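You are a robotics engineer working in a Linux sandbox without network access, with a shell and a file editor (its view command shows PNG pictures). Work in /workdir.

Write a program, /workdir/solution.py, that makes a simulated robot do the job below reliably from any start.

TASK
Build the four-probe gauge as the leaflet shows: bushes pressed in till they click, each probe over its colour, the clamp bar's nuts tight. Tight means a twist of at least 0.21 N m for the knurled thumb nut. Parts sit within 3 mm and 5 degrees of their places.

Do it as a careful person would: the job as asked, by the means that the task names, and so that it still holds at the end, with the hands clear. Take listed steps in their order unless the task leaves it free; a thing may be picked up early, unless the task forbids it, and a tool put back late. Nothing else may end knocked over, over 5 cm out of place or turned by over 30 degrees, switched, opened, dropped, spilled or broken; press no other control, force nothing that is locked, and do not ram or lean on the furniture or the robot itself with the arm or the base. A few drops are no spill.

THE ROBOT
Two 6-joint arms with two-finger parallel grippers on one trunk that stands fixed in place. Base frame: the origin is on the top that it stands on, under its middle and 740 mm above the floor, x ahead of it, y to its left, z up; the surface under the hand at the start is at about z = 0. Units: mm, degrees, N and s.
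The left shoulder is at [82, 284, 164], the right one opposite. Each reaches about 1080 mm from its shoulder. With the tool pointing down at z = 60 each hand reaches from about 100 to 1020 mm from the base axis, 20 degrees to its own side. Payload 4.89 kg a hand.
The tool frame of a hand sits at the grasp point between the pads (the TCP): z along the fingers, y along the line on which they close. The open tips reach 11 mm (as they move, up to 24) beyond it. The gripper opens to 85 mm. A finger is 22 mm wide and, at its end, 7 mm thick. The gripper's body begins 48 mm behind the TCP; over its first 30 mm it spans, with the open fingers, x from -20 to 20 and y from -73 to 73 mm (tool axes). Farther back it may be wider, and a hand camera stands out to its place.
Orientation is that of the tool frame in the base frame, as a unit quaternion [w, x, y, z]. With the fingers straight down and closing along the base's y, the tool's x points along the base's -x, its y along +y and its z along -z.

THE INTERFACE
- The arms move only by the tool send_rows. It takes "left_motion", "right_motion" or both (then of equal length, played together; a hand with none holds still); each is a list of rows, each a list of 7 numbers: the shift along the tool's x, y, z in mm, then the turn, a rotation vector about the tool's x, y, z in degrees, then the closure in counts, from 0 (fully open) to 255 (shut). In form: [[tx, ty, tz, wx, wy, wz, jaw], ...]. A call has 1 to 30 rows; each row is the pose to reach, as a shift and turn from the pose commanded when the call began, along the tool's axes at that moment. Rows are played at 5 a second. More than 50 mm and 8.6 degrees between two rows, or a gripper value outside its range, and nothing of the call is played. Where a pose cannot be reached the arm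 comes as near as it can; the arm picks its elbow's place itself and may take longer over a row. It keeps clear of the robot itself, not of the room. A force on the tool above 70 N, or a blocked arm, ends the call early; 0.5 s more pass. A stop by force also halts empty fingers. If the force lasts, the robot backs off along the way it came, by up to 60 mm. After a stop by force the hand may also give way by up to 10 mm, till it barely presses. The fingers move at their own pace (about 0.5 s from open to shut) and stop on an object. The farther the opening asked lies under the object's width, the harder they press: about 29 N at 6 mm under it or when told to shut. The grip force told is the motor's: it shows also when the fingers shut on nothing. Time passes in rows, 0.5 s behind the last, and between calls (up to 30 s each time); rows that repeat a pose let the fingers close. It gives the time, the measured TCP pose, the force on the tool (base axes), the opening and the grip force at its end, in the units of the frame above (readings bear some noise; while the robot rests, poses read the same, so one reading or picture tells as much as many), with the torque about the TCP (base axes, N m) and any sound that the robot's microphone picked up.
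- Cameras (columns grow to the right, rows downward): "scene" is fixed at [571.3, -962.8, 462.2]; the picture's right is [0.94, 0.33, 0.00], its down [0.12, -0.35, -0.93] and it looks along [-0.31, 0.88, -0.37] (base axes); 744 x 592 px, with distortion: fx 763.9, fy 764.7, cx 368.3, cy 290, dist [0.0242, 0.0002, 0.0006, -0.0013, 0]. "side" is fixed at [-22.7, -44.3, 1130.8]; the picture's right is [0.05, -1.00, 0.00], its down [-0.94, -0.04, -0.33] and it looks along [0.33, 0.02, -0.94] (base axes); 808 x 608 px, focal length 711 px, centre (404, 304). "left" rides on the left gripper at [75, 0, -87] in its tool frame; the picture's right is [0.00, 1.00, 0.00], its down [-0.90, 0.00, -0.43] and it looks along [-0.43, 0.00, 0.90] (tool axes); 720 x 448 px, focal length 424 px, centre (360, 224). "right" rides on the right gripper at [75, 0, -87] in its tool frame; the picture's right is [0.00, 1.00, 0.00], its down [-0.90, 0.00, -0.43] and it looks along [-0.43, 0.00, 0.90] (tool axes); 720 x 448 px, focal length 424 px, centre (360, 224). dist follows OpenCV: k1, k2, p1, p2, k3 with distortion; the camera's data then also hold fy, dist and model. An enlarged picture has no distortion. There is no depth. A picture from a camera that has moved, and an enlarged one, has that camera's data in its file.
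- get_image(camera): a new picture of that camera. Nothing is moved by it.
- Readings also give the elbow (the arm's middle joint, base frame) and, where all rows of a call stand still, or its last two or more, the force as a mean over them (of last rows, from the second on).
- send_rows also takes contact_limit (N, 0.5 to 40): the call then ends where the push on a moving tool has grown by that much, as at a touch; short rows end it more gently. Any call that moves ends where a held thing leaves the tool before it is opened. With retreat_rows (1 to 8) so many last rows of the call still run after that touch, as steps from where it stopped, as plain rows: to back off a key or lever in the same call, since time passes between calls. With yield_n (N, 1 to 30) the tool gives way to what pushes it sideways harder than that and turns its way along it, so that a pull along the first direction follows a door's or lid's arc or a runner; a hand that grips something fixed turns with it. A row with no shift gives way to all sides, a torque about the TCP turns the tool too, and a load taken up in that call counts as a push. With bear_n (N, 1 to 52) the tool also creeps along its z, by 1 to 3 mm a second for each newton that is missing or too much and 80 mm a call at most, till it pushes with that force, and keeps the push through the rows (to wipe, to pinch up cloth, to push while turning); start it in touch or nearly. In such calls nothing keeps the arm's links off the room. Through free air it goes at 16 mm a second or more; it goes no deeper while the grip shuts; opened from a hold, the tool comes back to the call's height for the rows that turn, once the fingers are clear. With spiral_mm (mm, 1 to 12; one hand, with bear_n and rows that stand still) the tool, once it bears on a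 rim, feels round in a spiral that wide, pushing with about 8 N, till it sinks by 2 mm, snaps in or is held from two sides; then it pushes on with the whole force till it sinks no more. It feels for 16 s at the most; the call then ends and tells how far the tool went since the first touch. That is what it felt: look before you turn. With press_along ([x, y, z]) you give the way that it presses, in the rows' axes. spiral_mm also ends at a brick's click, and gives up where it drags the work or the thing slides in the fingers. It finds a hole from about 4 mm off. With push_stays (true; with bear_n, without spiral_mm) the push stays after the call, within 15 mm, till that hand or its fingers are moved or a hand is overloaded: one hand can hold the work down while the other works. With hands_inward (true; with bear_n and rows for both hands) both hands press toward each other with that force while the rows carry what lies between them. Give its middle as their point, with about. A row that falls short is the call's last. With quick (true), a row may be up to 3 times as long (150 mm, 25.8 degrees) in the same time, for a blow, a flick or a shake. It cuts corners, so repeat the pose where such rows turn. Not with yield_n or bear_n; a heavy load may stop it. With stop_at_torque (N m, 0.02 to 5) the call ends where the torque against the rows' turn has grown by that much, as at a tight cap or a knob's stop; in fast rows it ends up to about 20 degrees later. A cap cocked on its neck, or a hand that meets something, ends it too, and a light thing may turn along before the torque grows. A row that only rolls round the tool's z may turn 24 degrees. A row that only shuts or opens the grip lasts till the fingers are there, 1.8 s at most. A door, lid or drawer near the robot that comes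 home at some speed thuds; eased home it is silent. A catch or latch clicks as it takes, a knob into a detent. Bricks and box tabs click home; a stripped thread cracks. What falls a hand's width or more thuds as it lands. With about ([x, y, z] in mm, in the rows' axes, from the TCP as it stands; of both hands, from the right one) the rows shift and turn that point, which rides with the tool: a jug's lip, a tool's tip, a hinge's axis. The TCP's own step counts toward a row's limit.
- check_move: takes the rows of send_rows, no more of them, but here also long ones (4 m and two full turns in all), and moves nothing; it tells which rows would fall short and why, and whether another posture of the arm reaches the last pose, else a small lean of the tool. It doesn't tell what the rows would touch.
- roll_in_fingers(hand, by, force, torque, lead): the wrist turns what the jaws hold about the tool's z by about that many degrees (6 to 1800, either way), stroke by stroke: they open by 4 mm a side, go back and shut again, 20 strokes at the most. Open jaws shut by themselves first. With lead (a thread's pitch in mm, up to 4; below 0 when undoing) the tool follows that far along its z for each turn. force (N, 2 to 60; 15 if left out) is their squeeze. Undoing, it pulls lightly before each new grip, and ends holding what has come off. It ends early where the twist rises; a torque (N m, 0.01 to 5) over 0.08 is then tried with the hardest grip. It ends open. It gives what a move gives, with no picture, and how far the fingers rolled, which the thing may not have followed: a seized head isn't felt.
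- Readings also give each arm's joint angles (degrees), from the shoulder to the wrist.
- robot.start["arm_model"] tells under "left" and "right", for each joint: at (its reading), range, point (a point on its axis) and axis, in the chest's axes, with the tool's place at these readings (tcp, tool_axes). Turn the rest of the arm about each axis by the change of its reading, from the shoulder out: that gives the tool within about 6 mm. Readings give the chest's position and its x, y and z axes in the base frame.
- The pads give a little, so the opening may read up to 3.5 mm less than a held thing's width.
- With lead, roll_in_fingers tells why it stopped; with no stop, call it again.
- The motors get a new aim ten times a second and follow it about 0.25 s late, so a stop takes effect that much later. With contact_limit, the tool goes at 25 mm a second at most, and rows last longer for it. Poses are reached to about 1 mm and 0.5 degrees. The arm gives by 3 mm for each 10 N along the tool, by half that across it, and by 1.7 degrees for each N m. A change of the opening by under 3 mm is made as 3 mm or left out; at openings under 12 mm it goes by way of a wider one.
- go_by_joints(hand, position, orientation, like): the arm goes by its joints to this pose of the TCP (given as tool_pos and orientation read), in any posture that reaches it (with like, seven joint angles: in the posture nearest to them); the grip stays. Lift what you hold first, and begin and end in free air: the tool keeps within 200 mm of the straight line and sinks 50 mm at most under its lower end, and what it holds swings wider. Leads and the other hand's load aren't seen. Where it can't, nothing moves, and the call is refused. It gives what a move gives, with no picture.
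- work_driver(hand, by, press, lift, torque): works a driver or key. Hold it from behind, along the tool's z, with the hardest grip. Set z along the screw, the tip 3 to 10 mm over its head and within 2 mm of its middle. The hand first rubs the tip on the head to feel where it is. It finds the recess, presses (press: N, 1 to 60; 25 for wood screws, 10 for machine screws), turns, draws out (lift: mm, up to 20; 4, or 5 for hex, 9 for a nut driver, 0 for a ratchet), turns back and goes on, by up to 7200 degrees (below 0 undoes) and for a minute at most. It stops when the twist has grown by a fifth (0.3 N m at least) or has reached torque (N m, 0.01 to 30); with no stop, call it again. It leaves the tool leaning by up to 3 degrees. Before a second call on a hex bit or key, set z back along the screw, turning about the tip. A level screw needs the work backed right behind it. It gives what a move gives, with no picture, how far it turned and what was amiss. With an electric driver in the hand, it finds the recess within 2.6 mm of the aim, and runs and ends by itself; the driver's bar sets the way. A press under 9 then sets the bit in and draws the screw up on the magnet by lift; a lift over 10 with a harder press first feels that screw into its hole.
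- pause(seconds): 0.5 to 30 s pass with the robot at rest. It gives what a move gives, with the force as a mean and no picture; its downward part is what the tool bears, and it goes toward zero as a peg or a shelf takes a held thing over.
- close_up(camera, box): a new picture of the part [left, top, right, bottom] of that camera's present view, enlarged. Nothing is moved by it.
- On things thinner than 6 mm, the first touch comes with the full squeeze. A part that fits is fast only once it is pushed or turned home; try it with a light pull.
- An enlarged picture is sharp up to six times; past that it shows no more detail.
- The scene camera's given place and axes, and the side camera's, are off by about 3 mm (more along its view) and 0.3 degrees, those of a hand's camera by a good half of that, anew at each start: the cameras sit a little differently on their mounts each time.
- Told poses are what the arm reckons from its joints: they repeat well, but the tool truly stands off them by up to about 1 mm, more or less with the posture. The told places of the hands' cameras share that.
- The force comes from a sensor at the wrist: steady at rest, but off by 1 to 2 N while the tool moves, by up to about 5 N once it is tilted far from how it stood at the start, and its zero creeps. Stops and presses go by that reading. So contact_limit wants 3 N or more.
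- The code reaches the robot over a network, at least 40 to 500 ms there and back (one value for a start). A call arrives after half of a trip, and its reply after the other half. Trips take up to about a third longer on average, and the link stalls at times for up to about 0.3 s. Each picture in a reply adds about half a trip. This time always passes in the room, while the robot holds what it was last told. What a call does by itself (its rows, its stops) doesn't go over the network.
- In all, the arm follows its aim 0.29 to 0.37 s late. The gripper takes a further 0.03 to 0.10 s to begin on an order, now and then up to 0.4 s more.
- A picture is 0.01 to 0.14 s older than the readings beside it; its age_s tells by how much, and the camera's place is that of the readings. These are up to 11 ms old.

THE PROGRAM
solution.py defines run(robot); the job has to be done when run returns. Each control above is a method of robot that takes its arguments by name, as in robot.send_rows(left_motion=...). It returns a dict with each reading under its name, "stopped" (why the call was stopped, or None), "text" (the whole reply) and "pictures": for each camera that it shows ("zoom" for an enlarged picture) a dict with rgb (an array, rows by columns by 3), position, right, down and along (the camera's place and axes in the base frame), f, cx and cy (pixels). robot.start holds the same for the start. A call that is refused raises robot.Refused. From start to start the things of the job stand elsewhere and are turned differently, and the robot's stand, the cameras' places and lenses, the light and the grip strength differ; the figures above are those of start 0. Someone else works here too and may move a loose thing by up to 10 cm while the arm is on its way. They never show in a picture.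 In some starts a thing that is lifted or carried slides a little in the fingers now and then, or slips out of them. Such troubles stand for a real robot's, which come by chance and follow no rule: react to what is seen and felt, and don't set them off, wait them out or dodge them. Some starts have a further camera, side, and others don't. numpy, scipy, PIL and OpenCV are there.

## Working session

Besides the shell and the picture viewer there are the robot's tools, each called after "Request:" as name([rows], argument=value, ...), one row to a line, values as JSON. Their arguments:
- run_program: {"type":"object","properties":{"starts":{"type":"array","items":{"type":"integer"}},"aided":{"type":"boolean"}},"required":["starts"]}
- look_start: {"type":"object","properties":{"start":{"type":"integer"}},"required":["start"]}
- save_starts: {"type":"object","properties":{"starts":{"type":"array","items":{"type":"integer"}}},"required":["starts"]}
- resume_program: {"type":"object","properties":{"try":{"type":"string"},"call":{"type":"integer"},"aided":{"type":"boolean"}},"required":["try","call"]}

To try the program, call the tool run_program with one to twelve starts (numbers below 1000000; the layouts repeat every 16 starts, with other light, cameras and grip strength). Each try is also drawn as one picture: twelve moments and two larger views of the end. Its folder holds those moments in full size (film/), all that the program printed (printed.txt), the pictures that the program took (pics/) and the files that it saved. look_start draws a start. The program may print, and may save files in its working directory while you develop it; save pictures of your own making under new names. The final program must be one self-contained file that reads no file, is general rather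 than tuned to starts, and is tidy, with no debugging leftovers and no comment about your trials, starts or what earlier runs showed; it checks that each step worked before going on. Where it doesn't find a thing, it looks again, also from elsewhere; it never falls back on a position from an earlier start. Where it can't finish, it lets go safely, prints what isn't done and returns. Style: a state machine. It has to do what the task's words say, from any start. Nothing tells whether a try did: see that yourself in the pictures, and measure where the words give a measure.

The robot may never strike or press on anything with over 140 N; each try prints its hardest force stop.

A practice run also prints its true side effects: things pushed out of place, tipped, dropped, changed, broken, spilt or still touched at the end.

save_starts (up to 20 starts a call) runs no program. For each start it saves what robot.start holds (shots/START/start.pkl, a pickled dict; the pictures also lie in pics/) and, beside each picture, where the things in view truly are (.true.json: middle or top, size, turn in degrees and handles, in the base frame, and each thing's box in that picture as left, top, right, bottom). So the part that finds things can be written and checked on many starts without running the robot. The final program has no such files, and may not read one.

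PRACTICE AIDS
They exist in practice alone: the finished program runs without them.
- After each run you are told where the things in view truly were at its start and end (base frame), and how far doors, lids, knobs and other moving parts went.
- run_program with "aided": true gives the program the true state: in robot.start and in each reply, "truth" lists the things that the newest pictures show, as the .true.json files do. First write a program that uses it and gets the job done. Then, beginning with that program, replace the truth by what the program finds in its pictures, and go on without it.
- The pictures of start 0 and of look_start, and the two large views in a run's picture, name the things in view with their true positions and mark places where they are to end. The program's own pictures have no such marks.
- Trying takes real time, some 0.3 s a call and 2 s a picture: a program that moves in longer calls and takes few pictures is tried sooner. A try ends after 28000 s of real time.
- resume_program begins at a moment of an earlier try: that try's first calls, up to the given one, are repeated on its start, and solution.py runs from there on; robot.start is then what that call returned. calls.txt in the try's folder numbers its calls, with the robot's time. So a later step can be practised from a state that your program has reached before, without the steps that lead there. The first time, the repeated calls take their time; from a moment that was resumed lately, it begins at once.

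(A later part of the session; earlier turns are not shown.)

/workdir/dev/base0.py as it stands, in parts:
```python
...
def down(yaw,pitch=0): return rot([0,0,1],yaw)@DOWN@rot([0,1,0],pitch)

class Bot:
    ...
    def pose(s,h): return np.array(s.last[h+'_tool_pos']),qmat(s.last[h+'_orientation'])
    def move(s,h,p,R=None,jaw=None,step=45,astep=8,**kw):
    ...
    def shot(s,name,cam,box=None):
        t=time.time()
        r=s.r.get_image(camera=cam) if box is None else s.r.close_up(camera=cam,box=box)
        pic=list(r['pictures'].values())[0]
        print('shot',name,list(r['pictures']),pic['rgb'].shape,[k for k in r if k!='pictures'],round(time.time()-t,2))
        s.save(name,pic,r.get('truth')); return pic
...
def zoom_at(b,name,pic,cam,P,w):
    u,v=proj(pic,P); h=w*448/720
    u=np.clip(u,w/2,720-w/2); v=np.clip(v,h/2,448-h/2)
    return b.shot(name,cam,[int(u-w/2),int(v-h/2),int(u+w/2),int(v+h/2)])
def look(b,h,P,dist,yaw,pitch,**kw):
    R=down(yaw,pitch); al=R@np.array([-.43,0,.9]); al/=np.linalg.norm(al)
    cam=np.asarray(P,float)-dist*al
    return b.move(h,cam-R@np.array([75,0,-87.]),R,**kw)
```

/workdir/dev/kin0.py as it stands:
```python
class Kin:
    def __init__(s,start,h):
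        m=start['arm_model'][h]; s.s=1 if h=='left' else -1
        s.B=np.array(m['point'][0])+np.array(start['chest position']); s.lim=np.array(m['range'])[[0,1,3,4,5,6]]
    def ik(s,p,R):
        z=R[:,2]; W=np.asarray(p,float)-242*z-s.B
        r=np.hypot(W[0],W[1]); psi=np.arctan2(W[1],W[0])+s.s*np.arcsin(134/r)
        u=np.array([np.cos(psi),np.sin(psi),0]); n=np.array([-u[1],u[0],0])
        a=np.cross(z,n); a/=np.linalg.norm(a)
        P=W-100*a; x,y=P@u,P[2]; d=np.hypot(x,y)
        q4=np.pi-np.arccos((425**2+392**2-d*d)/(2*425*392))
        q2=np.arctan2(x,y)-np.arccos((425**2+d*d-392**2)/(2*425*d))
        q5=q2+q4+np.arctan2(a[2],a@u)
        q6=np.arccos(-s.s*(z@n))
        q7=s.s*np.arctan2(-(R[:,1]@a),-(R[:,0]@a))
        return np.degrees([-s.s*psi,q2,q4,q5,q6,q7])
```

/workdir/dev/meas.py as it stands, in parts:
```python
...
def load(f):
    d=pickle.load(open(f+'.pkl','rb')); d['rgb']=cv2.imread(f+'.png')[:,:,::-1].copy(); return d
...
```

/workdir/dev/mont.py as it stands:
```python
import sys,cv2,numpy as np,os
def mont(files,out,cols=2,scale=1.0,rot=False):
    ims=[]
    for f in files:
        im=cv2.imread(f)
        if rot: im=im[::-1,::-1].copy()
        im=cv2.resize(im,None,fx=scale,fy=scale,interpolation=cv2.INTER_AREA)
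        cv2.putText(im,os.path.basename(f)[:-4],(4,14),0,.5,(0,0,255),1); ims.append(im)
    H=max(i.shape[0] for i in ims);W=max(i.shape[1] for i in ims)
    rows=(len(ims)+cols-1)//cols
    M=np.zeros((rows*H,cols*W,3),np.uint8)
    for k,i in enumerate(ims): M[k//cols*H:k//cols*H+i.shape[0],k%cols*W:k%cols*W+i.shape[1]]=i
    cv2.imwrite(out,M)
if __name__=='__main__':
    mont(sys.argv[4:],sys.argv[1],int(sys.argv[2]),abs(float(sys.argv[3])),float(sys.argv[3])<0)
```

```bash
cd /workdir/runs/005_start13; grep -E '^##|^move' printed.txt | cut -c1-330 | sed -e 's/stopped in row 1 (left hand): the force on the tool changed.*/CONTACT/' -e 's/ None / /' -e 's/\[\] \[\]//' | grep -v '^shot'; python3 ../../dev/mont.py ../../v/a.png 3 -0.66 held_z.png hover.png hover_z.png ins_z.png pre2.png held2_z.png hover2.png hover2_z.png ins2_z.png done.png done_z.png
```

```text
move right [ 400 -400  350] err [-0.1  0.   0. ] [ 0.23 -0.23  0.  ] [-20.0, -24.7, 0.0, 108.6, 84.0, 89.7, -20.0] 2.2 [] 1.3
move left [311  92 200] err [-0.3  0.4 -0.2] [0.23 0.   0.  ] [33.7, -10.2, 0.0, 121.2, 110.9, 90.2, 33.7] 5.1 [] 1.45
move left [311  92 200] err [-0.3  0.5 -0.1] [0.   0.11 0.  ] [33.6, -10.3, 0.0, 121.2, 110.9, 89.9, 33.6] 6.1 [] 1.01
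move left [311  92 200] err [-0.3  0.5 -0.2] [0.   0.11 0.  ] [33.6, -10.3, 0.0, 121.2, 110.9, 89.9, 33.6] 7.1 [] 0.61
move left [311  92 100] err [-0.6  0.   0. ] [0.   0.11 0.  ] [33.7, -1.9, 0.0, 130.8, 128.8, 89.9, 33.7] 8.6 [] 0.81
move left [311  92 100] err [-0.6 -0.1  0.3] [0.   0.11 0.  ] [33.7, -2.0, 0.0, 130.9, 128.9, 89.9, 33.7] 9.6 [] 0.59
## [('gauge frame', [305.0, -53.0, 67.0], 0), ('brass guide', [311.0, 92.0, 21.0], 0), ('brass guide', [275.0, 41.0, 11.0], 89), ('brass guide', [415.0, 120.0, 9.0], 76), ('brass guide', [394.0, 242.0, 21.0], 0)]
move left [311.   92.   49.5] err [-0.2 -0.3  0.3] [0.   0.11 0.  ] [33.6, 4.6, 0.0, 134.4, 138.9, 89.9, 33.6] 11.6 [] 1.14
## down 11.6 [310.8, 91.7, 49.8] F [0.5, -0.3, 0.2] T [0.04, 0.07, 0.0] gap 36.0 0.1 
move left [311.   92.   49.5] err [-0.2 -0.3  0.4] [0.   0.11 0.  ] [33.7, 4.5, 0.0, 134.4, 138.9, 90.0, 33.7] 13.5 [] 2.37
## grip 13.5 [310.8, 91.7, 49.9] F [-0.1, 0.5, 0.2] T [-0.07, 0.0, 0.0] gap 21.7 27.3 
move left [311  92 200] err [0.  0.6 0. ] [0.   0.11 0.  ] [33.5, -10.3, 0.0, 121.2, 110.9, 90.0, 33.6] 15.2 [] 1.78
## up 15.2 [311.0, 92.6, 200.0] F [-0.2, -0.6, -1.2] T [0.09, -0.04, 0.0] gap 21.7 27.5 
move left [324.8 -56.1 200. ] err [-0.5 -0.2 -0.2] [ 0.23 -0.02 -0.18] [46.8, 8.6, 0.0, 102.7, 111.2, 90.2, 37.6] 17.4 [] 1.77
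move left [324.8 -56.1 118. ] err [-0.1  0.  -0.1] [ 0.11 -0.01 -0.06] [46.7, 13.8, 0.0, 109.7, 123.5, 90.1, 37.6] 18.7 [] 1.58
move left [324.8 -56.1 118. ] err [-0.2 -0.1 -0.3] [ 0.11 -0.01 -0.06] [46.8, 13.9, 0.0, 109.7, 123.5, 90.1, 37.6] 19.7 [] 1.05
move left [324.8 -56.1 113. ] err [-0.3 -0.1  0. ] [ 0.23 -0.02 -0.06] [46.8, 14.2, 0.0, 110.0, 124.2, 90.1, 37.6] 21.4 [] 0.86
## ins 113 21.4 [324.5, -56.2, 113.0] F [0.5, -0.1, -0.3] T [0.02, 0.07, 0.01] gap 21.7 27.1 
move left [324.8 -56.1 110. ] err [-0.3 -0.1  0.1] [ 0.11 -0.01 -0.06] [46.8, 14.5, 0.0, 110.2, 124.7, 90.1, 37.6] 22.4 [] 0.77
## ins 110 22.4 [324.5, -56.2, 110.1] F [0.1, 0.3, 0.2] T [-0.03, 0.0, 0.01] gap 21.7 27.2 
move left [324.8 -56.1 107. ] err [ 0.  -0.2 -0.2] [ 0.11 -0.01 -0.06] [46.8, 14.8, 0.0, 110.5, 125.2, 90.1, 37.6] 23.5 [] 1.36
## ins 107 23.5 [324.8, -56.3, 106.8] F [0.3, -0.1, -0.2] T [0.01, 0.02, 0.01] gap 21.7 27.6 
move left [324.8 -56.1 104. ] err [-0.2 -0.2  0.3] [ 0.11 -0.01 -0.06] [46.8, 14.9, 0.0, 110.6, 125.5, 90.1, 37.6] 24.5 [] 0.84
## ins 104 24.5 [324.6, -56.3, 104.3] F [0.0, -0.2, -0.2] T [0.04, 0.01, 0.0] gap 21.7 27.1 
move left [324.8 -56.1 102. ] err [-0.3 -0.4  0.3] [ 0.11 -0.01 -0.06] [46.8, 15.1, 0.0, 110.8, 125.8, 90.1, 37.6] 25.6 [] 0.84
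## ins 102 25.6 [324.5, -56.5, 102.3] F [0.1, -0.8, -0.5] T [0.11, 0.01, 0.01] gap 21.7 26.9 
move left [324.8 -56.1 100. ] err [-0.1 -0.2  0.2] [ 0.11 -0.01 -0.06] [46.8, 15.3, 0.0, 110.9, 126.2, 90.1, 37.6] 26.6 [] 0.91
## ins 100 26.6 [324.7, -56.3, 100.2] F [-0.6, -0.4, -0.7] T [0.07, -0.08, 0.0] gap 21.7 26.7 
move left [324.8 -56.1  99. ] err [-0.3 -0.1 -0.1] [ 0.11 -0.01 -0.06] [46.8, 15.4, 0.0, 111.0, 126.3, 90.1, 37.6] 27.7 [] 1.02
## ins 99 27.7 [324.5, -56.2, 98.9] F [-0.3, -0.2, -0.4] T [0.03, -0.04, 0.01] gap 21.7 27.6 
move left [324.8 -56.1  98. ] err [-0.2 -0.1  0.8] [ 0.11 -0.01 -0.06] [46.8, 15.4, 0.0, 111.0, 126.4, 90.1, 37.6] 28.7 [] 1.46
## ins 98 28.7 [324.6, -56.2, 98.8] F [-0.6, 0.1, 2.3] T [0.03, -0.06, 0.01] gap 21.7 27.4 
move left [324.8 -56.1  97. ] err [-0.2 -0.2  1.8] [ 0.11 -0.01 -0.06] [46.8, 15.4, 0.0, 111.0, 126.4, 90.1, 37.6] 29.8 [] 0.89
## ins 97 29.8 [324.6, -56.3, 98.8] F [-1.1, 1.0, 4.9] T [0.01, -0.04, 0.01] gap 21.7 27.0 
move left [324.8 -56.1  96. ] err [-0.2 -0.2  2.8] [ 0.11 -0.01 -0.06] [46.8, 15.4, 0.0, 111.0, 126.4, 90.1, 37.6] 30.8 [] 0.97
## ins 96 30.8 [324.6, -56.3, 98.8] F [-1.3, 1.3, 7.3] T [0.06, 0.02, 0.01] gap 21.7 27.7 
move left [324.6 -56.3  98.8] err [-0.1  0.1  0.1] [ 0.11 -0.01 -0.06] [46.8, 15.4, 0.0, 111.0, 126.3, 90.1, 37.6] 33.1 [] 1.18
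## open 33.1 [324.5, -56.2, 98.9] F [-0.2, -0.5, 0.6] T [0.07, -0.03, 0.01] gap 33.6 0.0 
move left [324.8 -56.1 135. ] err [-0.2 -0.2  0.2] [ 0.11 -0.12 -0.06] [46.8, 12.5, 0.0, 108.4, 121.0, 90.1, 37.6] 34.1 [] 0.97
move left [324.8 -56.1 135. ] err [-0.2 -0.3  0.1] [ 0.11 -0.01 -0.06] [46.8, 12.6, 0.0, 108.4, 120.9, 90.1, 37.6] 35.4 [] 0.61
## [('gauge frame', [305.0, -53.0, 67.0], 0), ('brass guide', [325.0, -56.0, 70.0], 0), ('brass guide', [275.0, 41.0, 11.0], 89), ('brass guide', [415.0, 120.0, 9.0], 76), ('brass guide', [394.0, 242.0, 21.0], 0)]
move left [324.8 -56.1 100. ] err [0.1 0.1 6. ] [ 0.11 -0.01 -0.06] [46.7, 14.8, 0.0, 110.6, 125.3, 90.1, 37.6] CONTACT
## touch 38.0 [324.9, -56.0, 106.0] F [0.1, 0.3, 1.3] T [-0.02, 0.04, 0.0] gap 0.0 17.9 CONTACT
## bear 8 40.0 [324.9, -56.1, 105.9] F [-1.4, 1.8, 8.1] T [0.03, 0.03, 0.0] gap 0.0 17.6 
## bear 14 42.1 [324.9, -56.1, 105.8] F [-2.6, 3.5, 15.1] T [0.07, 0.11, 0.01] gap 0.0 18.5 
## bear 20 44.1 [324.9, -56.1, 105.8] F [-3.7, 4.4, 19.6] T [0.11, 0.1, 0.01] gap 0.0 17.4 
## bear 26 46.2 [324.8, -55.8, 104.7] F [-4.3, 4.9, 24.4] T [0.19, 0.14, 0.01] gap 0.0 17.9 ['heard: snap'] ['heard']
## bear 32 48.2 [324.7, -55.8, 104.7] F [-5.7, 6.8, 31.8] T [0.18, 0.2, 0.0] gap 0.0 17.5 
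## bear 40 50.2 [324.7, -55.8, 104.7] F [-6.9, 8.6, 39.6] T [0.21, 0.23, -0.01] gap 0.0 17.8 
move left [324.8 -56.1 200. ] err [ -0.5   0.2 -16.5] [ 0.11 -0.01 -0.06] [46.7, 9.3, 0.0, 104.4, 113.7, 90.1, 37.6] 51.7 [] 1.1
## [('gauge frame', [305.0, -53.0, 67.0], 0), ('brass guide', [325.0, -56.0, 69.0], 0), ('brass guide', [275.0, 41.0, 11.0], 89), ('brass guide', [415.0, 120.0, 9.0], 76), ('brass guide', [394.0, 242.0, 21.0], 0)]
move left [428.8 120.  184.7] err [ -0.6   0.3 -16. ] [-0.27 -0.09  0.31] [17.9, 14.5, 0.0, 97.9, 83.7, 80.9, 15.7] 53.9 [] 1.12
move left [453.8 120.   68. ] err [ -0.7  -0.2 -15.9] [ 0.03 -0.09  0.11] [17.3, 25.2, 0.0, 102.3, 98.7, 81.5, 15.3] 55.3 [] 0.75
## [('gauge frame', [305.0, -53.0, 67.0], 0), ('brass guide', [325.0, -56.0, 69.0], 0), ('brass guide', [275.0, 41.0, 11.0], 89), ('brass guide', [415.0, 120.0, 9.0], 76), ('brass guide', [394.0, 242.0, 21.0], 0)]
move left [428.8 120.   24.7] err [ 9.1 -0.2  0.7] [ 0.06 -0.09  0.22] [17.7, 26.1, 0.0, 105.9, 103.4, 81.2, 15.6] stopped in row 5 (left hand): the force on the tool changed by as much as was asked; the commanded pose now lies on the row's line, as far along as the tool got 58.3 [] 1.6
## down 58.3 [437.9, 119.8, 25.4] F [1.4, -0.6, 2.4] T [0.1, 0.06, -0.04] gap 36.0 0.0 stopped in row 5 (left hand): the force on the tool changed by as much as was asked; the commanded pose now lies on the row's line, as far along as the tool got ["stopped in row 5 (left hand): the force on the tool changed by as much as was as
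move left [428.8 120.   24.7] err [ 3.  -0.1  1.6] [-0.05 -0.34  0.25] [17.8, 25.4, 0.0, 107.0, 103.9, 81.0, 15.8] 60.0 [] 2.49
## grip 60.0 [431.8, 119.9, 26.3] F [7.1, -1.4, 5.0] T [0.08, 0.09, 0.02] gap 21.3 24.7 
move left [428.8 120.  224.7] err [ 0.5  1.1 -0.4] [-0.08  0.13  0.14] [17.8, 12.4, 0.0, 92.0, 75.5, 81.0, 15.7] 62.0 [] 2.76
## up 62.0 [429.3, 121.1, 224.3] F [1.2, -0.6, -0.6] T [0.08, 0.16, -0.03] gap 21.3 24.6 
move left [287.1 -38.5 229.6] err [-0.2  0.7  0.5] [-0.18  0.11 -0.12] [27.7, -8.5, 0.0, 132.3, 142.2, 46.8, -64.0] 66.5 [] 4.25
move left [287.1 -38.5 106.6] err [-0.3  0.1  1.7] [-0.47  0.06 -0.09] [27.7, 9.2, 0.0, 140.9, 168.7, 46.7, -64.0] 67.9 [] 1.85
move left [287.1 -38.5 106.6] err [-0.3  0.1  1.6] [-0.47  0.06 -0.09] [27.7, 9.3, 0.0, 141.0, 168.8, 46.6, -64.0] 69.0 [] 1.01
## [('gauge frame', [305.0, -53.0, 67.0], 0), ('brass guide', [325.0, -56.0, 69.0], 0), ('brass guide', [275.0, 41.0, 11.0], 89), ('brass guide', [285.0, -49.0, 83.0], 1), ('brass guide', [392.0, 241.0, 21.0], 0)]
move left [287.1 -38.5 101.6] err [-0.3 -0.1  0.9] [-0.47  0.06 -0.09] [27.7, 10.4, 0.0, 141.2, 170.4, 46.6, -63.9] 71.0 [] 1.27
## ins 72 71.0 [286.8, -38.6, 102.5] F [1.0, -5.0, 1.4] T [-0.04, 0.1, -0.06] gap 21.3 24.3 
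move left [287.1 -38.5  98.6] err [-0.5 -0.   0.9] [-0.36  0.01  0.02] [27.8, 10.9, 0.0, 141.3, 170.9, 46.7, -63.8] 72.0 [] 1.06
## ins 69 72.0 [286.6, -38.5, 99.5] F [2.1, -5.0, 1.2] T [0.0, 0.13, -0.13] gap 21.3 24.4 
move left [287.1 -38.5  95.6] err [-0.6 -0.1  0.7] [-0.36  0.09 -0.19] [27.8, 11.5, 0.0, 141.4, 171.6, 46.7, -63.8] CONTACT
## ins 66 73.3 [286.5, -38.6, 96.3] F [1.6, -0.9, -0.6] T [0.04, 0.14, -0.12] gap 21.3 24.6 CONTACT
move left [287.1 -38.5  92.6] err [-0.4 -0.1  3.7] [-0.36  0.09 -0.19] [27.8, 11.5, 0.0, 141.3, 171.3, 46.6, -64.0] CONTACT
## ins 63 74.5 [286.7, -38.6, 96.3] F [1.5, -1.2, 0.2] T [0.04, 0.14, -0.14] gap 21.3 24.2 CONTACT
move left [287.1 -38.5  90.6] err [-0.4 -0.1  5.6] [-0.46  0.14 -0.3 ] [27.7, 11.5, 0.0, 141.3, 171.2, 46.6, -64.1] CONTACT
## ins 61 75.8 [286.7, -38.6, 96.2] F [1.5, -1.4, 0.4] T [0.05, 0.16, -0.15] gap 21.3 25.2 CONTACT
move left [287.1 -38.5  88.6] err [-0.4 -0.1  7.6] [-0.43  0.09 -0.01] [27.8, 11.5, 0.0, 141.4, 171.6, 46.7, -63.8] CONTACT
## ins 59 77.0 [286.7, -38.6, 96.2] F [1.2, -1.5, 0.3] T [0.04, 0.12, -0.1] gap 21.3 24.6 CONTACT
move left [286.7 -38.6  96.2] err [0.  1.  0.2] [0. 0. 0.] [27.6, 11.4, 0.0, 141.5, 171.5, 46.7, -63.9] 78.9 [] 0.98
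## open 78.9 [286.7, -37.6, 96.4] F [1.4, -0.7, -0.5] T [0.03, 0.14, -0.13] gap 34.3 0.1 
move left [287.1 -38.5 209.6] err [-0.3  0.3  0. ] [0.11 0.08 0.07] [28.0, -6.1, 0.0, 133.9, 146.2, 47.2, -63.7] 80.3 [] 0.69
move left [285.2 -49.9 135. ] err [0.2 0.4 0.4] [ 0.44 -0.26 -0.18] [49.7, 9.6, 0.0, 112.0, 121.4, 90.5, 40.5] 83.8 [] 1.7
move left [285.2 -49.9 135. ] err [0.2 0.4 0.3] [ 0.47  0.19 -0.18] [49.5, 9.6, 0.0, 111.9, 121.1, 90.1, 40.3] 85.0 [] 1.13
## [('gauge frame', [305.0, -53.0, 67.0], 0), ('brass guide', [325.0, -56.0, 69.0], 0), ('brass guide', [275.0, 41.0, 11.0], 89), ('brass guide', [285.0, -50.0, 70.0], 0), ('brass guide', [392.0, 241.0, 21.0], 0)]
move left [285.2 -49.9 100. ] err [0.7 0.1 6.1] [ 0.47  0.19 -0.18] [49.5, 12.0, 0.0, 114.0, 125.7, 90.1, 40.3] CONTACT
## touch 87.7 [285.9, -49.8, 106.1] F [-0.4, 0.0, 0.6] T [-0.01, -0.09, 0.02] gap 0.0 22.4 CONTACT
## bear 8 89.7 [286.0, -50.1, 105.9] F [-0.9, 0.7, 7.7] T [0.05, -0.02, 0.0] gap 0.0 18.4 
## bear 14 91.7 [286.2, -50.0, 105.8] F [-2.1, -0.1, 14.8] T [0.02, -0.03, 0.0] gap 0.0 17.7 
## bear 20 93.8 [286.3, -50.0, 105.7] F [-3.2, 1.1, 19.7] T [0.05, -0.01, 0.01] gap 0.0 18.1 
## bear 26 95.8 [285.7, -49.7, 104.9] F [-4.2, 2.2, 27.1] T [0.14, 0.06, 0.0] gap 0.0 17.7 ['heard: snap'] ['heard']
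## bear 32 97.8 [285.7, -49.7, 104.9] F [-5.0, 3.4, 32.3] T [0.17, 0.09, 0.0] gap 0.0 17.9 
## bear 40 99.9 [285.7, -49.7, 104.9] F [-6.6, 5.4, 40.1] T [0.19, 0.1, -0.01] gap 0.0 17.7 
move left [285.2 -49.9 200. ] err [ -0.5   0.8 -16.2] [-0.01 -0.11  0.17] [49.5, 6.1, 0.0, 108.2, 114.4, 90.0, 40.7] 101.3 [] 1.24
## [('gauge frame', [305.0, -53.0, 67.0], 0), ('brass guide', [325.0, -56.0, 69.0], 0), ('brass guide', [275.0, 41.0, 11.0], 89), ('brass guide', [285.0, -50.0, 69.0], 0), ('brass guide', [392.0, 241.0, 21.0], 0)]
move left [265. -53. 140.] err [  0.3   0.2 -15.9] [ 0.11 -0.12  0.17] [51.5, 9.6, 0.0, 114.0, 123.6, 90.1, 42.7] 102.9 [] 0.79
```

View /workdir/v/a.png

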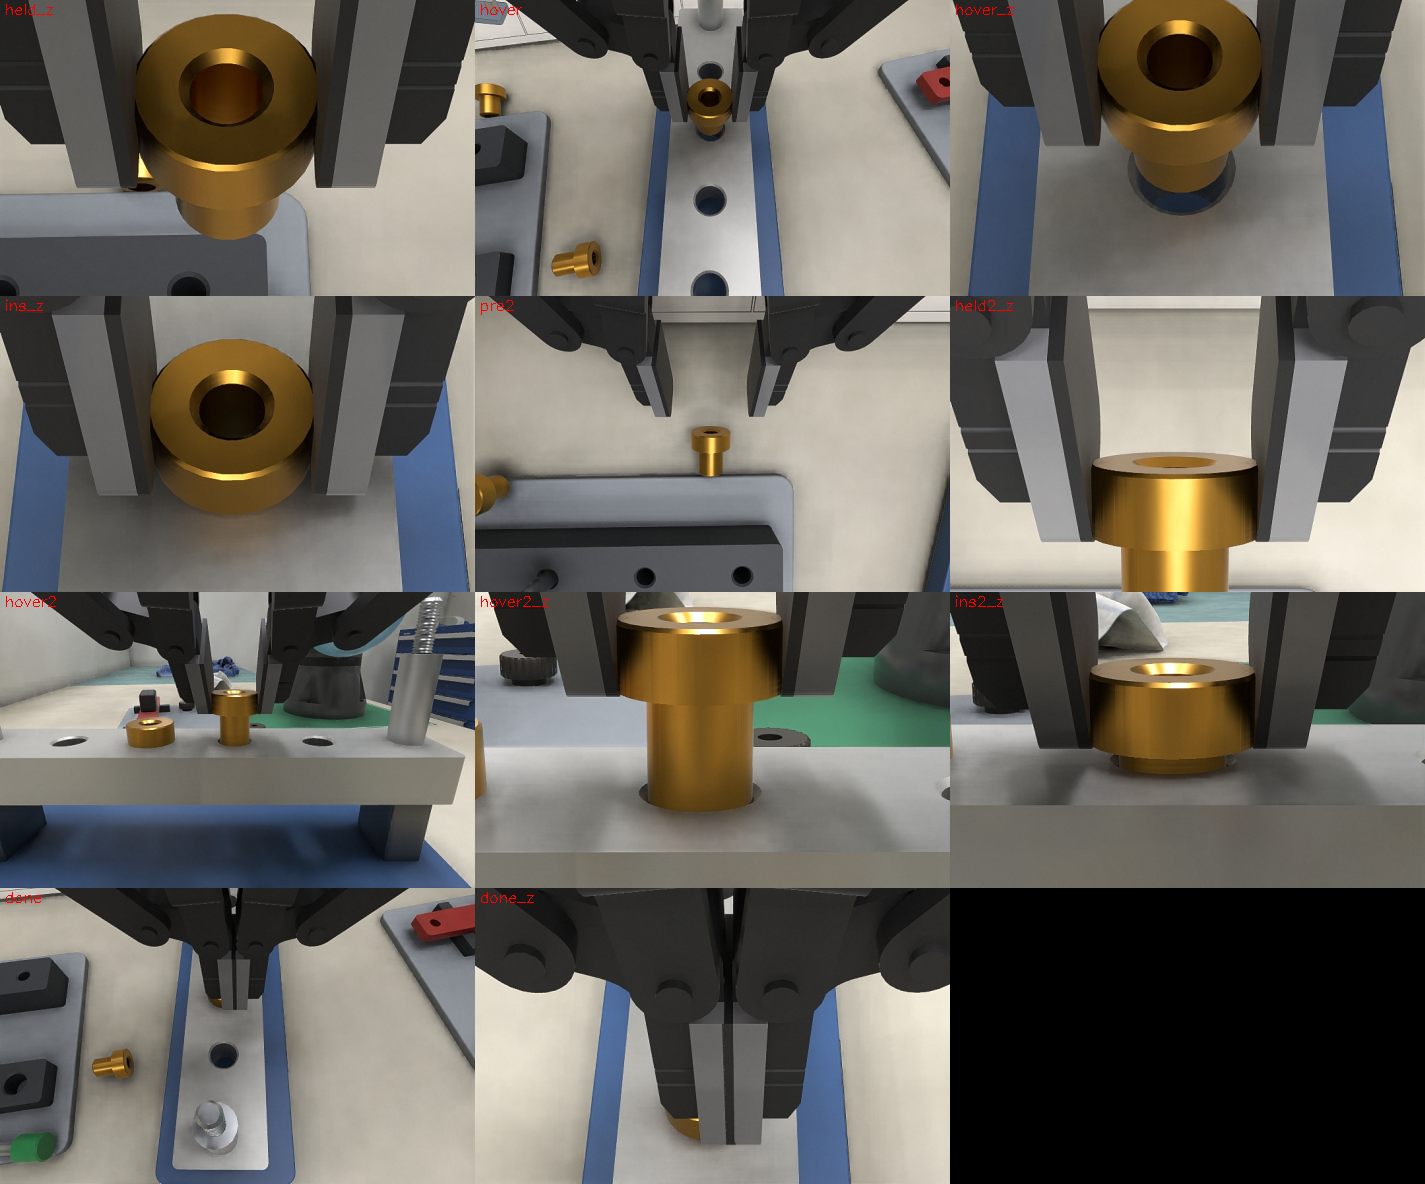

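```bash
cd /workdir; cat dev/base0.py dev/kin0.py > solution.py; cat >> solution.py <<'EOF'
def J(g): return int(round(255*(1-g/85)))
def run(robot):
    b=Bot(robot); Z=np.array([0,0,1.])
    T={t['name']:t for t in robot.start['truth']}; fr=T['gauge frame']
    F=np.array(fr['centre'])*[1,1,0]; yaw=fr['yaw']; a=np.radians(yaw); ex=np.array([np.cos(a),np.sin(a),0]); ey=np.cross(Z,ex)
    for h,s in (('left',1),('right',-1)):
        b.move(h,b.pose(h)[0]*[1,1,0]+[0,0,400]); b.move(h,[430,s*290,520],down(0))
    for h,s in (('left',1),('right',-1)):
        b.move(h,[340,s*300,347],down(0,15)); b.move(h,[340,s*300,347])
        b.shot(h+'_fin',h); b.shot(h+'_fin0',h,[80,275,272,395]); b.shot(h+'_fin1',h,[448,275,640,395])
        b.move(h,[300,0,300],down(0))
        for k,(yw,pt,d) in enumerate([(0,20,220),(0,-25,220),(0,0,300),(-80,10,220),(-80,-20,220),(0,25,250),(80,10,220),(80,-20,220),(150,20,230)]):
            look(b,h,F+Z*75,d,yw*s,pt); b.move(h,b.cmd[h][0])
            p=b.shot(f'{h}_v{k}',h); zoom_at(b,f'{h}_v{k}z',p,h,F+Z*72,330)
        b.move(h,[300,0,300],down(60*s))
        if h=='left':
            for mode,yw in (('y',yaw+90),('x',yaw)):
                yw=(yw+90)%180-90
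                for depth in ([3,6,9,14,20,28,36,44] if mode=='y' else [3,12,25,36,44]):
                    P=F-ey*(22+(66 if mode=='y' else 28))+Z*(72-depth+23.3)
                    b.move(h,P*[1,1,0]+Z*170,down(yw),jaw=J(30)); b.move(h,P)
                    r=b.move(h,P+ey*(50 if mode=='y' else 22),contact_limit=3,step=2.5)
                    print('## side',mode,depth,round(-(b.pose(h)[0]-F)@ey-22,2),r[h+'_wrist_force'],r[h+'_finger_gap'],bool(r['stopped']))
                    b.move(h,P)
                b.move(h,P*[1,1,0]+Z*200)
        b.move(h,[430,s*290,520],down(0),jaw=0)
EOF
```

```text
(no output)
```

Request:
run_program(starts=[12], aided=true)

```text
start 12: the program ran to its end; ended at 185 s after 146 calls; force stops 2, the hardest at 70 N; side effects: none; picture: runs/006_start12/film.png
truly, at the start (base frame, mm): gauge frame middle [258.0, -31.0, 67.0], turned -90.0 degrees; red gauge probe middle [368.0, 326.0, 7.0], turned -160.0 degrees; yellow gauge probe middle [313.0, 301.0, 48.0], turned -90.0 degrees; green gauge probe middle [303.0, 121.0, 12.0], turned 49.0 degrees; blue gauge probe middle [313.0, 253.0, 45.0], turned -90.0 degrees; red clamp bar middle [316.0, -315.0, 37.0], turned -92.0 degrees; brass guide bush middle [341.0, 132.0, 21.0], turned -92.0 degrees; brass guide bush middle [271.0, 182.0, 21.0], turned 105.0 degrees; brass guide bush middle [181.0, 277.0, 21.0], turned -64.0 degrees; brass guide bush middle [252.0, 219.0, 21.0], turned -179.0 degrees; knurled thumb nut middle [213.0, -235.0, 16.0], turned 29.0 degrees; knurled thumb nut middle [272.0, -332.0, 16.0], turned -72.0 degrees; leaflet middle [527.0, -66.0, 133.0], turned -90.0 degrees; bush board middle [268.0, 229.0, 17.0], turned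 -90.0 degrees; clamp bar board middle [271.0, -314.0, 10.0], turned -92.0 degrees
truly, at the end (base frame, mm): gauge frame middle [258.0, -31.0, 67.0], turned -90.0 degrees; red gauge probe middle [368.0, 326.0, 7.0], turned -160.0 degrees; yellow gauge probe middle [313.0, 301.0, 48.0], turned -90.0 degrees; green gauge probe middle [303.0, 121.0, 12.0], turned 49.0 degrees; blue gauge probe middle [313.0, 253.0, 45.0], turned -90.0 degrees; red clamp bar middle [316.0, -315.0, 37.0], turned -92.0 degrees; brass guide bush middle [341.0, 132.0, 21.0], turned -92.0 degrees; brass guide bush middle [271.0, 182.0, 21.0], turned 105.0 degrees; brass guide bush middle [181.0, 277.0, 21.0], turned -64.0 degrees; brass guide bush middle [252.0, 219.0, 21.0], turned -179.0 degrees; knurled thumb nut middle [213.0, -235.0, 16.0], turned 29.0 degrees; knurled thumb nut middle [272.0, -332.0, 16.0], turned -72.0 degrees; leaflet middle [527.0, -66.0, 133.0], turned -90.0 degrees; bush board middle [268.0, 229.0, 17.0], turned -90.0 degrees
 164.4 [] 0.84
shot right_v4 ['right'] (448, 720, 3) ['stopped', 'text', 'taken', 'truth'] 0.63
shot right_v4z ['zoom'] (448, 720, 3) ['stopped', 'text', '2.17 times; it has an f, cx and cy of its own', 'truth'] 0.55
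move right [286.9 -31.  214.4] err [-0.4 -0.6 -0.6] [0.05 0.07 0.22] [34.5, 3.3, 0.0, 104.3, 86.6, 76.2, 31.7] None 167.8 [] 1.83
move right [286.9 -31.  214.4] err [-0.4 -0.6 -0.5] [0.05 0.07 0.22] [34.6, 3.3, 0.0, 104.4, 86.6, 76.2, 31.8] None 168.8 [] 0.52
shot right_v5 ['right'] (448, 720, 3) ['stopped', 'text', 'taken', 'truth'] 0.58
shot right_v5z ['zoom'] (448, 720, 3) ['stopped', 'text', '2.17 times; it has an f, cx and cy of its own', 'truth'] 0.58
move right [258.  -30.8 188.3] err [-0.6 -0.9 -0.6] [ 0.03 -0.15  0.08] [40.1, -10.2, 0.0, 125.1, 120.1, 81.4, 120.4] None 172.0 [] 1.76
move right [258.  -30.8 188.3] err [-0.5 -0.8 -0.5] [ 0.03 -0.15  0.17] [40.1, -10.2, 0.0, 125.1, 120.1, 81.4, 120.3] None 172.9 [] 0.52
shot right_v6 ['right'] (448, 720, 3) ['stopped', 'text', 'taken', 'truth'] 0.87
shot right_v6z ['zoom'] (448, 720, 3) ['stopped', 'text', '2.18 times; it has an f, cx and cy of its own', 'truth'] 0.52
move right [248.1  24.9 173. ] err [-0.7 -0.4 -1.1] [ 0.08 -0.19  0.08] [57.9, 10.9, 0.0, 102.5, 98.5, 103.4, 139.6] None 174.7 [] 1.0
move right [248.1  24.9 173. ] err [-0.8 -0.2 -0.8] [-0.01 -0.12  0.07] [57.9, 11.0, 0.0, 102.4, 98.4, 103.4, 139.6] None 175.7 [] 0.45
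shot right_v7 ['right'] (448, 720, 3) ['stopped', 'text', 'taken', 'truth'] 0.57
shot right_v7z ['zoom'] (448, 720, 3) ['stopped', 'text', '2.18 times; it has an f, cx and cy of its own', 'truth'] 0.53
move right [242.  -40.3 196.5] err [ 2.5 21.8 -8.7] [-13.61   6.27  23.77] [50.7, -7.2, 0.0, 122.9, 122.4, 95.4, 175.5] None 178.1 [] 1.22
move right [242.  -40.3 196.5] err [ 2.6 21.8 -8.6] [-13.49   6.31  23.69] [50.6, -7.2, 0.0, 122.9, 122.4, 95.2, 175.4] None 179.0 [] 0.46
shot right_v8 ['right'] (448, 720, 3) ['stopped', 'text', 'taken', 'truth'] 0.55
shot right_v8z ['zoom'] (448, 720, 3) ['stopped', 'text', '2.17 times; it has an f, cx and cy of its own', 'truth'] 0.52
move right [300   0 300] err [-17.6  56.4 -39. ] [-11.55   5.08  14.14] [52.3, 10.5, 0.0, 88.9, 87.7, 94.5, 98.6] None 182.3 [] 1.59
move right [ 430 -290  520] err [ -91.4  288.  -197.2] [-12.64   0.7  -27.71] [43.9, 6.2, 0.0, 85.0, 80.3, 96.1, 72.3] stopped in row 5 (right hand): the arm was blocked (forearm on something outside); the commanded pose is now the measured one 184.5 [] 1.57
```

```bash
cd /workdir/runs/006_start12; grep -E '^##' printed.txt; python3 ../../dev/mont.py ../../v/a.png 3 -0.66 left_fin.png left_fin0.png left_fin1.png right_fin.png right_fin0.png right_fin1.png left_v1.png left_v4.png left_v8.png
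```

```text
## side y 3 28.2 [0.3, -1.4, -0.3] 30.2 False
## side y 6 28.0 [0.4, -1.0, -0.7] 30.2 False
## side y 9 28.1 [0.0, -1.4, -0.3] 30.2 False
## side y 14 28.4 [0.4, -1.2, -0.6] 30.2 False
## side y 20 28.5 [-0.2, -1.4, -0.6] 30.2 False
## side y 28 29.2 [0.4, -1.9, -0.7] 30.2 False
## side y 36 30.2 [0.7, -1.9, -0.5] 30.2 False
## side y 44 30.7 [0.4, -1.6, 0.2] 30.2 False
## side x 3 29.3 [-0.6, -1.0, -0.6] 29.9 True
## side x 12 28.7 [0.6, -0.7, 0.4] 30.2 True
## side x 25 28.9 [-1.4, -0.8, 0.2] 29.9 True
## side x 36 29.6 [-1.9, -1.0, 0.9] 29.9 True
## side x 44 30.2 [-0.4, -0.9, 0.7] 29.9 True
```

View /workdir/v/a.png

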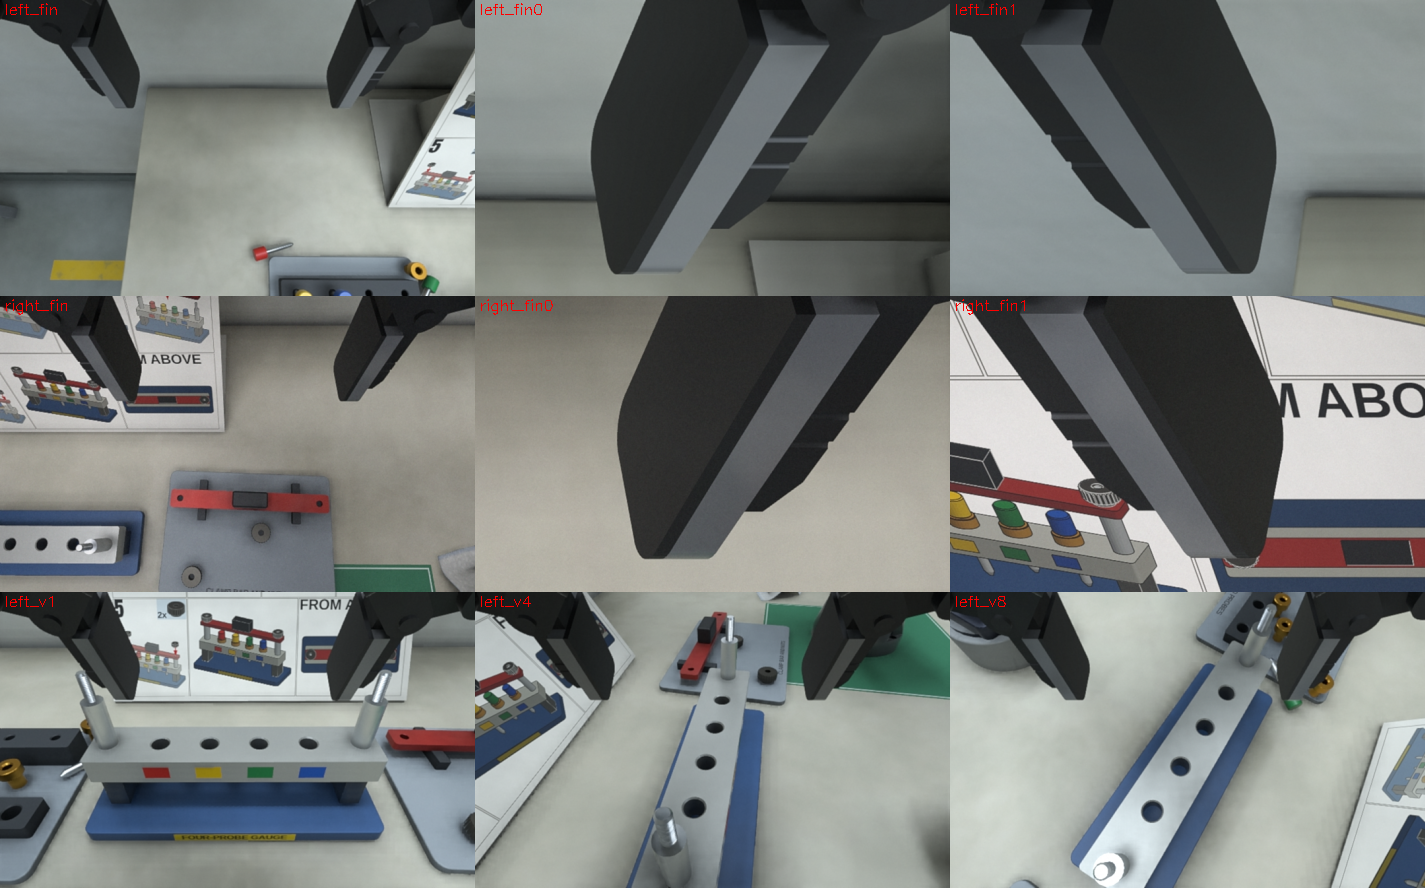

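```bash
cd /workdir/runs/006_start12; grep -E '^move' printed.txt | head -14 | cut -c1-300; grep -n stopped printed.txt | grep -v '^[0-9]*:shot' | grep -v changed | cut -c1-300;  grep -E '^move left' printed.txt | sed -n '25,32p;58,66p' | cut -c1-200; grep -E '^move right' printed.txt | sed -n '3,6p' | cut -c1-200
```

```text
move left [486.4 426.6 400. ] err [ -1.   -1.2 -36.6] [ 0.23 -0.23  0.  ] [-19.1, -12.1, 0.0, 98.4, 86.7, 90.0, -19.1] stopped in row 3 (left hand): the force on the tool passed its limit at 70 N (the readings are from after the stop); the commanded pose is now the measured one 1.4 [] 1.1
move left [430 290 520] err [  52.5  132.1 -156.7] [-0.11  0.11  0.11] [-18.8, -12.3, 0.0, 98.4, 86.1, 90.0, -18.7] stopped in row 2 (left hand): the arm was blocked; the commanded pose is now the measured one 2.3 [] 0.57
move right [ 548.5 -116.2  400. ] err [  -6.9    0.5 -113.9] [0. 0. 0.] [18.7, 8.9, 0.0, 89.3, 98.2, 90.0, 18.6] stopped in row 3 (right hand): the arm was blocked (forearm on something outside); the commanded pose is now the measured one 4.2 [] 1.1
move right [ 430 -290  520] err [  90.   146.  -213.6] [0.11 0.   0.  ] [16.5, 4.0, 0.0, 91.8, 95.8, 89.9, 16.4] stopped in row 3 (right hand): the arm was blocked (forearm on something outside); the commanded pose is now the measured one 6.1 [] 1.01
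move left [340 300 347] err [99.8 86.   5.7] [ 0.01 -9.73  0.11] [-14.6, -15.0, 0.0, 100.8, 80.8, 91.3, -14.4] stopped in row 4 (left hand): the arm was blocked; the commanded pose is now the measured one 7.3 [] 1.26
move left [340 300 347] err [95.4 82.8  3.4] [-0.22  0.57  0.12] [-14.3, -15.3, 0.0, 101.3, 80.3, 91.2, -14.0] stopped in row 2 (left hand): the arm was blocked; the commanded pose is now the measured one 8.3 [] 0.56
move left [300   0 300] err [134.8 378.7  49.6] [-0.34  5.84  0.23] [-13.8, -15.3, 0.0, 101.4, 80.4, 91.1, -13.5] stopped in row 2 (left hand): the arm was blocked; the commanded pose is now the measured one 9.7 [] 0.73
move left [277.5 -31.  186.6] err [-0.1 -0.2  0.5] [ 0.25 -0.08  0.07] [42.2, 8.7, 0.0, 102.8, 96.3, 76.9, 40.6] None 12.8 [] 1.69
move left [277.5 -31.  186.6] err [0.2 0.  0.5] [ 0.15 -0.08  0.21] [42.1, 8.6, 0.0, 102.8, 96.4, 76.8, 40.5] None 13.7 [] 0.93
move left [192.9 -31.  167.7] err [ 0.6 -0.6  0.2] [ 0.05 -0.07 -0.22] [68.8, 1.1, 0.0, 122.8, 133.4, 113.3, 66.7] None 15.9 [] 1.13
move left [192.9 -31.  167.7] err [-0.3 -0.3  0.3] [ 0.02 -0.07 -0.11] [68.9, 1.0, 0.0, 122.8, 133.3, 113.2, 66.8] None 16.8 [] 0.59
move left [203.7 -31.  258.7] err [ 0.3 -0.5  0.5] [0.11 0.11 0.11] [55.9, -3.7, 0.0, 106.5, 102.7, 89.9, 55.9] None 18.6 [] 0.88
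move left [203.7 -31.  258.7] err [ 0.4 -0.6  0.3] [0.11 0.11 0.11] [55.9, -3.6, 0.0, 106.4, 102.6, 90.0, 55.9] None 19.6 [] 1.05
move left [258.  -30.8 188.3] err [ 0.1 -0.4  0.2] [ 0.11 -0.05  0.01] [52.9, 7.2, 0.0, 104.3, 102.5, 94.7, -26.7] None 22.8 [] 1.74
1:move left [486.4 426.6 400. ] err [ -1.   -1.2 -36.6] [ 0.23 -0.23  0.  ] [-19.1, -12.1, 0.0, 98.4, 86.7, 90.0, -19.1] stopped in row 3 (left hand): the force on the tool passed its limit at 70 N (the readings are from after the stop); the commanded pose is now the measured one 1.4 [] 1.1
2:move left [430 290 520] err [  52.5  132.1 -156.7] [-0.11  0.11  0.11] [-18.8, -12.3, 0.0, 98.4, 86.1, 90.0, -18.7] stopped in row 2 (left hand): the arm was blocked; the commanded pose is now the measured one 2.3 [] 0.57
3:move right [ 548.5 -116.2  400. ] err [  -6.9    0.5 -113.9] [0. 0. 0.] [18.7, 8.9, 0.0, 89.3, 98.2, 90.0, 18.6] stopped in row 3 (right hand): the arm was blocked (forearm on something outside); the commanded pose is now the measured one 4.2 [] 1.1
4:move right [ 430 -290  520] err [  90.   146.  -213.6] [0.11 0.   0.  ] [16.5, 4.0, 0.0, 91.8, 95.8, 89.9, 16.4] stopped in row 3 (right hand): the arm was blocked (forearm on something outside); the commanded pose is now the measured one 6.1 [] 1.01
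5:move left [340 300 347] err [99.8 86.   5.7] [ 0.01 -9.73  0.11] [-14.6, -15.0, 0.0, 100.8, 80.8, 91.3, -14.4] stopped in row 4 (left hand): the arm was blocked; the commanded pose is now the measured one 7.3 [] 1.26
6:move left [340 300 347] err [95.4 82.8  3.4] [-0.22  0.57  0.12] [-14.3, -15.3, 0.0, 101.3, 80.3, 91.2, -14.0] stopped in row 2 (left hand): the arm was blocked; the commanded pose is now the measured one 8.3 [] 0.56
10:move left [300   0 300] err [134.8 378.7  49.6] [-0.34  5.84  0.23] [-13.8, -15.3, 0.0, 101.4, 80.4, 91.1, -13.5] stopped in row 2 (left hand): the arm was blocked; the commanded pose is now the measured one 9.7 [] 0.73
110:move left [208.  -31.   51.3] err [-2.3 -0.9  6.2] [ 0.81  0.16 -0.32] [55.9, 11.4, 0.0, 124.1, 134.8, 90.3, -34.4] stopped in row 3 (left hand): the force on the tool passed its limit at 70 N (the readings are from after the stop); the commanded pose is now the measured one 136.9 [] 0.87
115:move left [430 290 520] err [-66.3 -88.2 -89.2] [ -0.23  -0.69 -25.07] [14.5, -18.1, 0.0, 92.7, 75.3, 89.7, -10.6] stopped in row 11 (left hand): the arm was blocked; the commanded pose is now the measured one 143.0 [] 1.52
116:move right [ 340 -300  347] err [ 66.7  58.6 -15.8] [ 0.36 -5.94  0.07] [6.3, -12.0, 0.0, 101.2, 80.2, 88.7, 6.1] stopped in row 6 (right hand): the arm was blocked; the commanded pose is now the measured one 144.7 [] 1.16
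159:move right [ 430 -290  520] err [ -91.4  288.  -197.2] [-12.64   0.7  -27.71] [43.9, 6.2, 0.0, 85.0, 80.3, 96.1, 72.3] stopped in row 5 (right hand): the arm was blocked (forearm on something outside); the commanded pose is now the measured one 184.5 [] 1.57
move left [170. -31. 170.] err [ -3.2  -4.  -12.5] [ 14.09   6.35 -20.09] [62.1, 8.6, 0.0, 106.7, 100.4, 93.6, 42.2] None 46.9 [] 1.32
move left [170.  -31.   92.3] err [-8.1 16.1 -9.5] [ 14.09   6.47 -20.09] [61.5, 11.6, 0.0, 115.9, 112.5, 93.7, 41.8] None 48.0 [] 1.26
move left [220.  -31.   92.3] err [-12.2  -0.4 -17.2] [ 14.09   6.47 -20.09] [57.9, 15.7, 0.0, 111.9, 112.9, 94.6, 38.4] None 52.7 [] 2.57
move left [170.  -31.   92.3] err [-9.7 16.8 -9.9] [ 14.09   6.24 -19.98] [61.6, 11.5, 0.0, 116.1, 112.7, 93.8, 41.9] None 53.8 [] 1.04
move left [170. -31. 170.] err [ -3.8  -3.8 -12.5] [ 13.98   6.24 -19.98] [62.1, 8.4, 0.0, 106.9, 100.5, 93.6, 42.4] None 54.9 [] 0.71
move left [170.  -31.   89.3] err [ -8.8  17.1 -10. ] [ 14.09   6.47 -20.09] [61.5, 11.8, 0.0, 116.3, 113.0, 93.7, 41.8] None 56.0 [] 0.7
move left [220.  -31.   89.3] err [-12.    0.4 -17.1] [ 14.09   6.47 -20.09] [57.8, 15.9, 0.0, 112.2, 113.4, 94.7, 38.3] None 60.7 [] 2.95
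move left [170.  -31.   89.3] err [ -9.2  17.  -10. ] [ 13.98   6.24 -19.98] [61.6, 11.7, 0.0, 116.4, 113.3, 93.8, 41.9] None 61.8 [] 1.04
move left [208. -31. 170.] err [ -5.8 -16.5 -18. ] [ 14.3    6.13 -19.93] [59.5, 11.8, 0.0, 103.8, 100.8, 94.5, -50.0] None 116.2 [] 1.7
move left [208.  -31.   92.3] err [-11.1   3.2 -15.2] [ 14.38   6.21 -19.93] [58.9, 14.8, 0.0, 112.8, 112.7, 94.7, -50.5] None 117.3 [] 0.92
move left [230.  -31.   92.3] err [-23.3  -0.4 -17.3] [ 14.38   6.21 -19.93] [58.2, 15.8, 0.0, 111.9, 112.9, 94.9, -51.2] stopped in row 7 (left hand): the force on the tool changed by as much as was 
move left [208.  -31.   92.3] err [-0.1  0.4  0.6] [-0.03 -0.16 -0.02] [58.0, 14.1, 0.0, 110.8, 110.2, 95.0, -51.4] None 120.1 [] 0.93
move left [208. -31. 170.] err [0.1 0.4 0.6] [-0.08  0.24 -0.16] [55.2, 0.6, 0.0, 116.1, 116.7, 89.8, -34.9] None 121.6 [] 1.0
move left [208.  -31.   83.3] err [0.  1.  0.9] [-0.    0.32 -0.32] [55.3, 8.1, 0.0, 123.1, 131.1, 89.8, -35.0] None 122.8 [] 0.68
move left [230.  -31.   83.3] err [-22.7   1.    0.2] [-0.    0.16 -0.32] [55.3, 8.1, 0.0, 123.2, 131.2, 89.8, -34.9] stopped in row 2 (left hand): the force on the tool changed by as much as was aske
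move left [208.  -31.   83.3] err [-0.6  0.4  0.5] [0.   0.16 0.16] [55.3, 8.2, 0.0, 123.1, 131.1, 89.8, -34.9] None 124.7 [] 1.14
move left [208. -31. 170.] err [ 0.  -0.1  0.1] [-0.16 -0.32  0.32] [55.5, 0.7, 0.0, 116.1, 117.1, 90.2, -34.2] None 125.8 [] 0.69
move right [ 340 -300  347] err [ 66.7  58.6 -15.8] [ 0.36 -5.94  0.07] [6.3, -12.0, 0.0, 101.2, 80.2, 88.7, 6.1] stopped in row 6 (right hand): the arm was blocked; the commanded pose is now the meas
move right [ 340 -300  347] err [-0.4  0.5  0.2] [ 0.   -0.11 -0.  ] [-2.8, -24.5, 0.0, 107.0, 73.6, 90.1, -2.9] None 146.0 [] 0.77
move right [300   0 300] err [-0.8  0.4 -1. ] [-0.34  0.11  0.23] [44.4, -3.1, 0.0, 100.0, 96.6, 90.1, 44.2] None 148.7 [] 1.29
move right [277.5 -31.  186.6] err [-0.9 -0.4 -0.6] [ 0.06 -0.08  0.34] [36.6, 1.7, 0.0, 110.3, 95.8, 78.4, 34.7] None 150.0 [] 0.74
```

View /workdir/runs/006_start12/film.png

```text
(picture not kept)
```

```bash
cd /workdir; for i in 1 2 3 6 8 10 11 12 13; do cp shots/$i/pics/000_scene.png /tmp/sc$i.png; done; for i in 2 6 11; do cp shots/$i/pics/000_side.png /tmp/si$i.png; done;  python3 dev/mont.py v/a.png 4 0.6 /tmp/sc{1,2,3,6,8,10,11,12,13}.png /tmp/si{2,6,11}.png; for i in $(seq 0 15); do python3 -c "
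import json;d=json.load(open('shots/$i/pics/000_side.json'));print($i,d['position'],d['along'],d['f'])"; done
```

```text
0 [-22.7, -44.3, 1130.8] [0.3283, 0.0154, -0.9444] 711.1
1 [-1.3, 112.9, 1030.2] [0.3101, -0.0876, -0.9466] 644.8
2 [137.7, -110.2, 1111.9] [0.136, 0.1483, -0.9795] 697.2
3 [-18.9, 57.9, 1167.1] [0.2953, 0.0005, -0.9554] 670.5
4 [-130.9, 67.4, 1195.3] [0.3631, 0.0321, -0.9312] 765.6
5 [-63.1, 26.8, 1051.5] [0.3004, -0.0222, -0.9535] 703.9
6 [146.9, 32.8, 1143.6] [0.2333, 0.067, -0.9701] 739.6
7 [-9.3, -71.8, 1076.5] [0.2623, 0.0296, -0.9645] 779.3
8 [-34.1, -75.8, 1063.9] [0.3878, 0.1025, -0.916] 763.0
9 [14.8, 394.5, 948.1] [0.3311, -0.3823, -0.8627] 820.0
10 [-6.7, -45.7, 1151.0] [0.2941, 0.0871, -0.9518] 704.4
11 [-115.7, -932.2, 456.1] [0.4777, 0.8022, -0.358] 801.0
12 [-58.5, 33.6, 1067.4] [0.3595, 0.0296, -0.9327] 822.7
13 [-66.7, -872.8, 569.9] [0.3479, 0.8076, -0.4761] 802.2
14 [-15.3, -13.8, 1138.1] [0.3112, 0.0036, -0.9503] 748.6
15 [132.9, -70.4, 1080.0] [0.1775, 0.0191, -0.9839] 705.3
```

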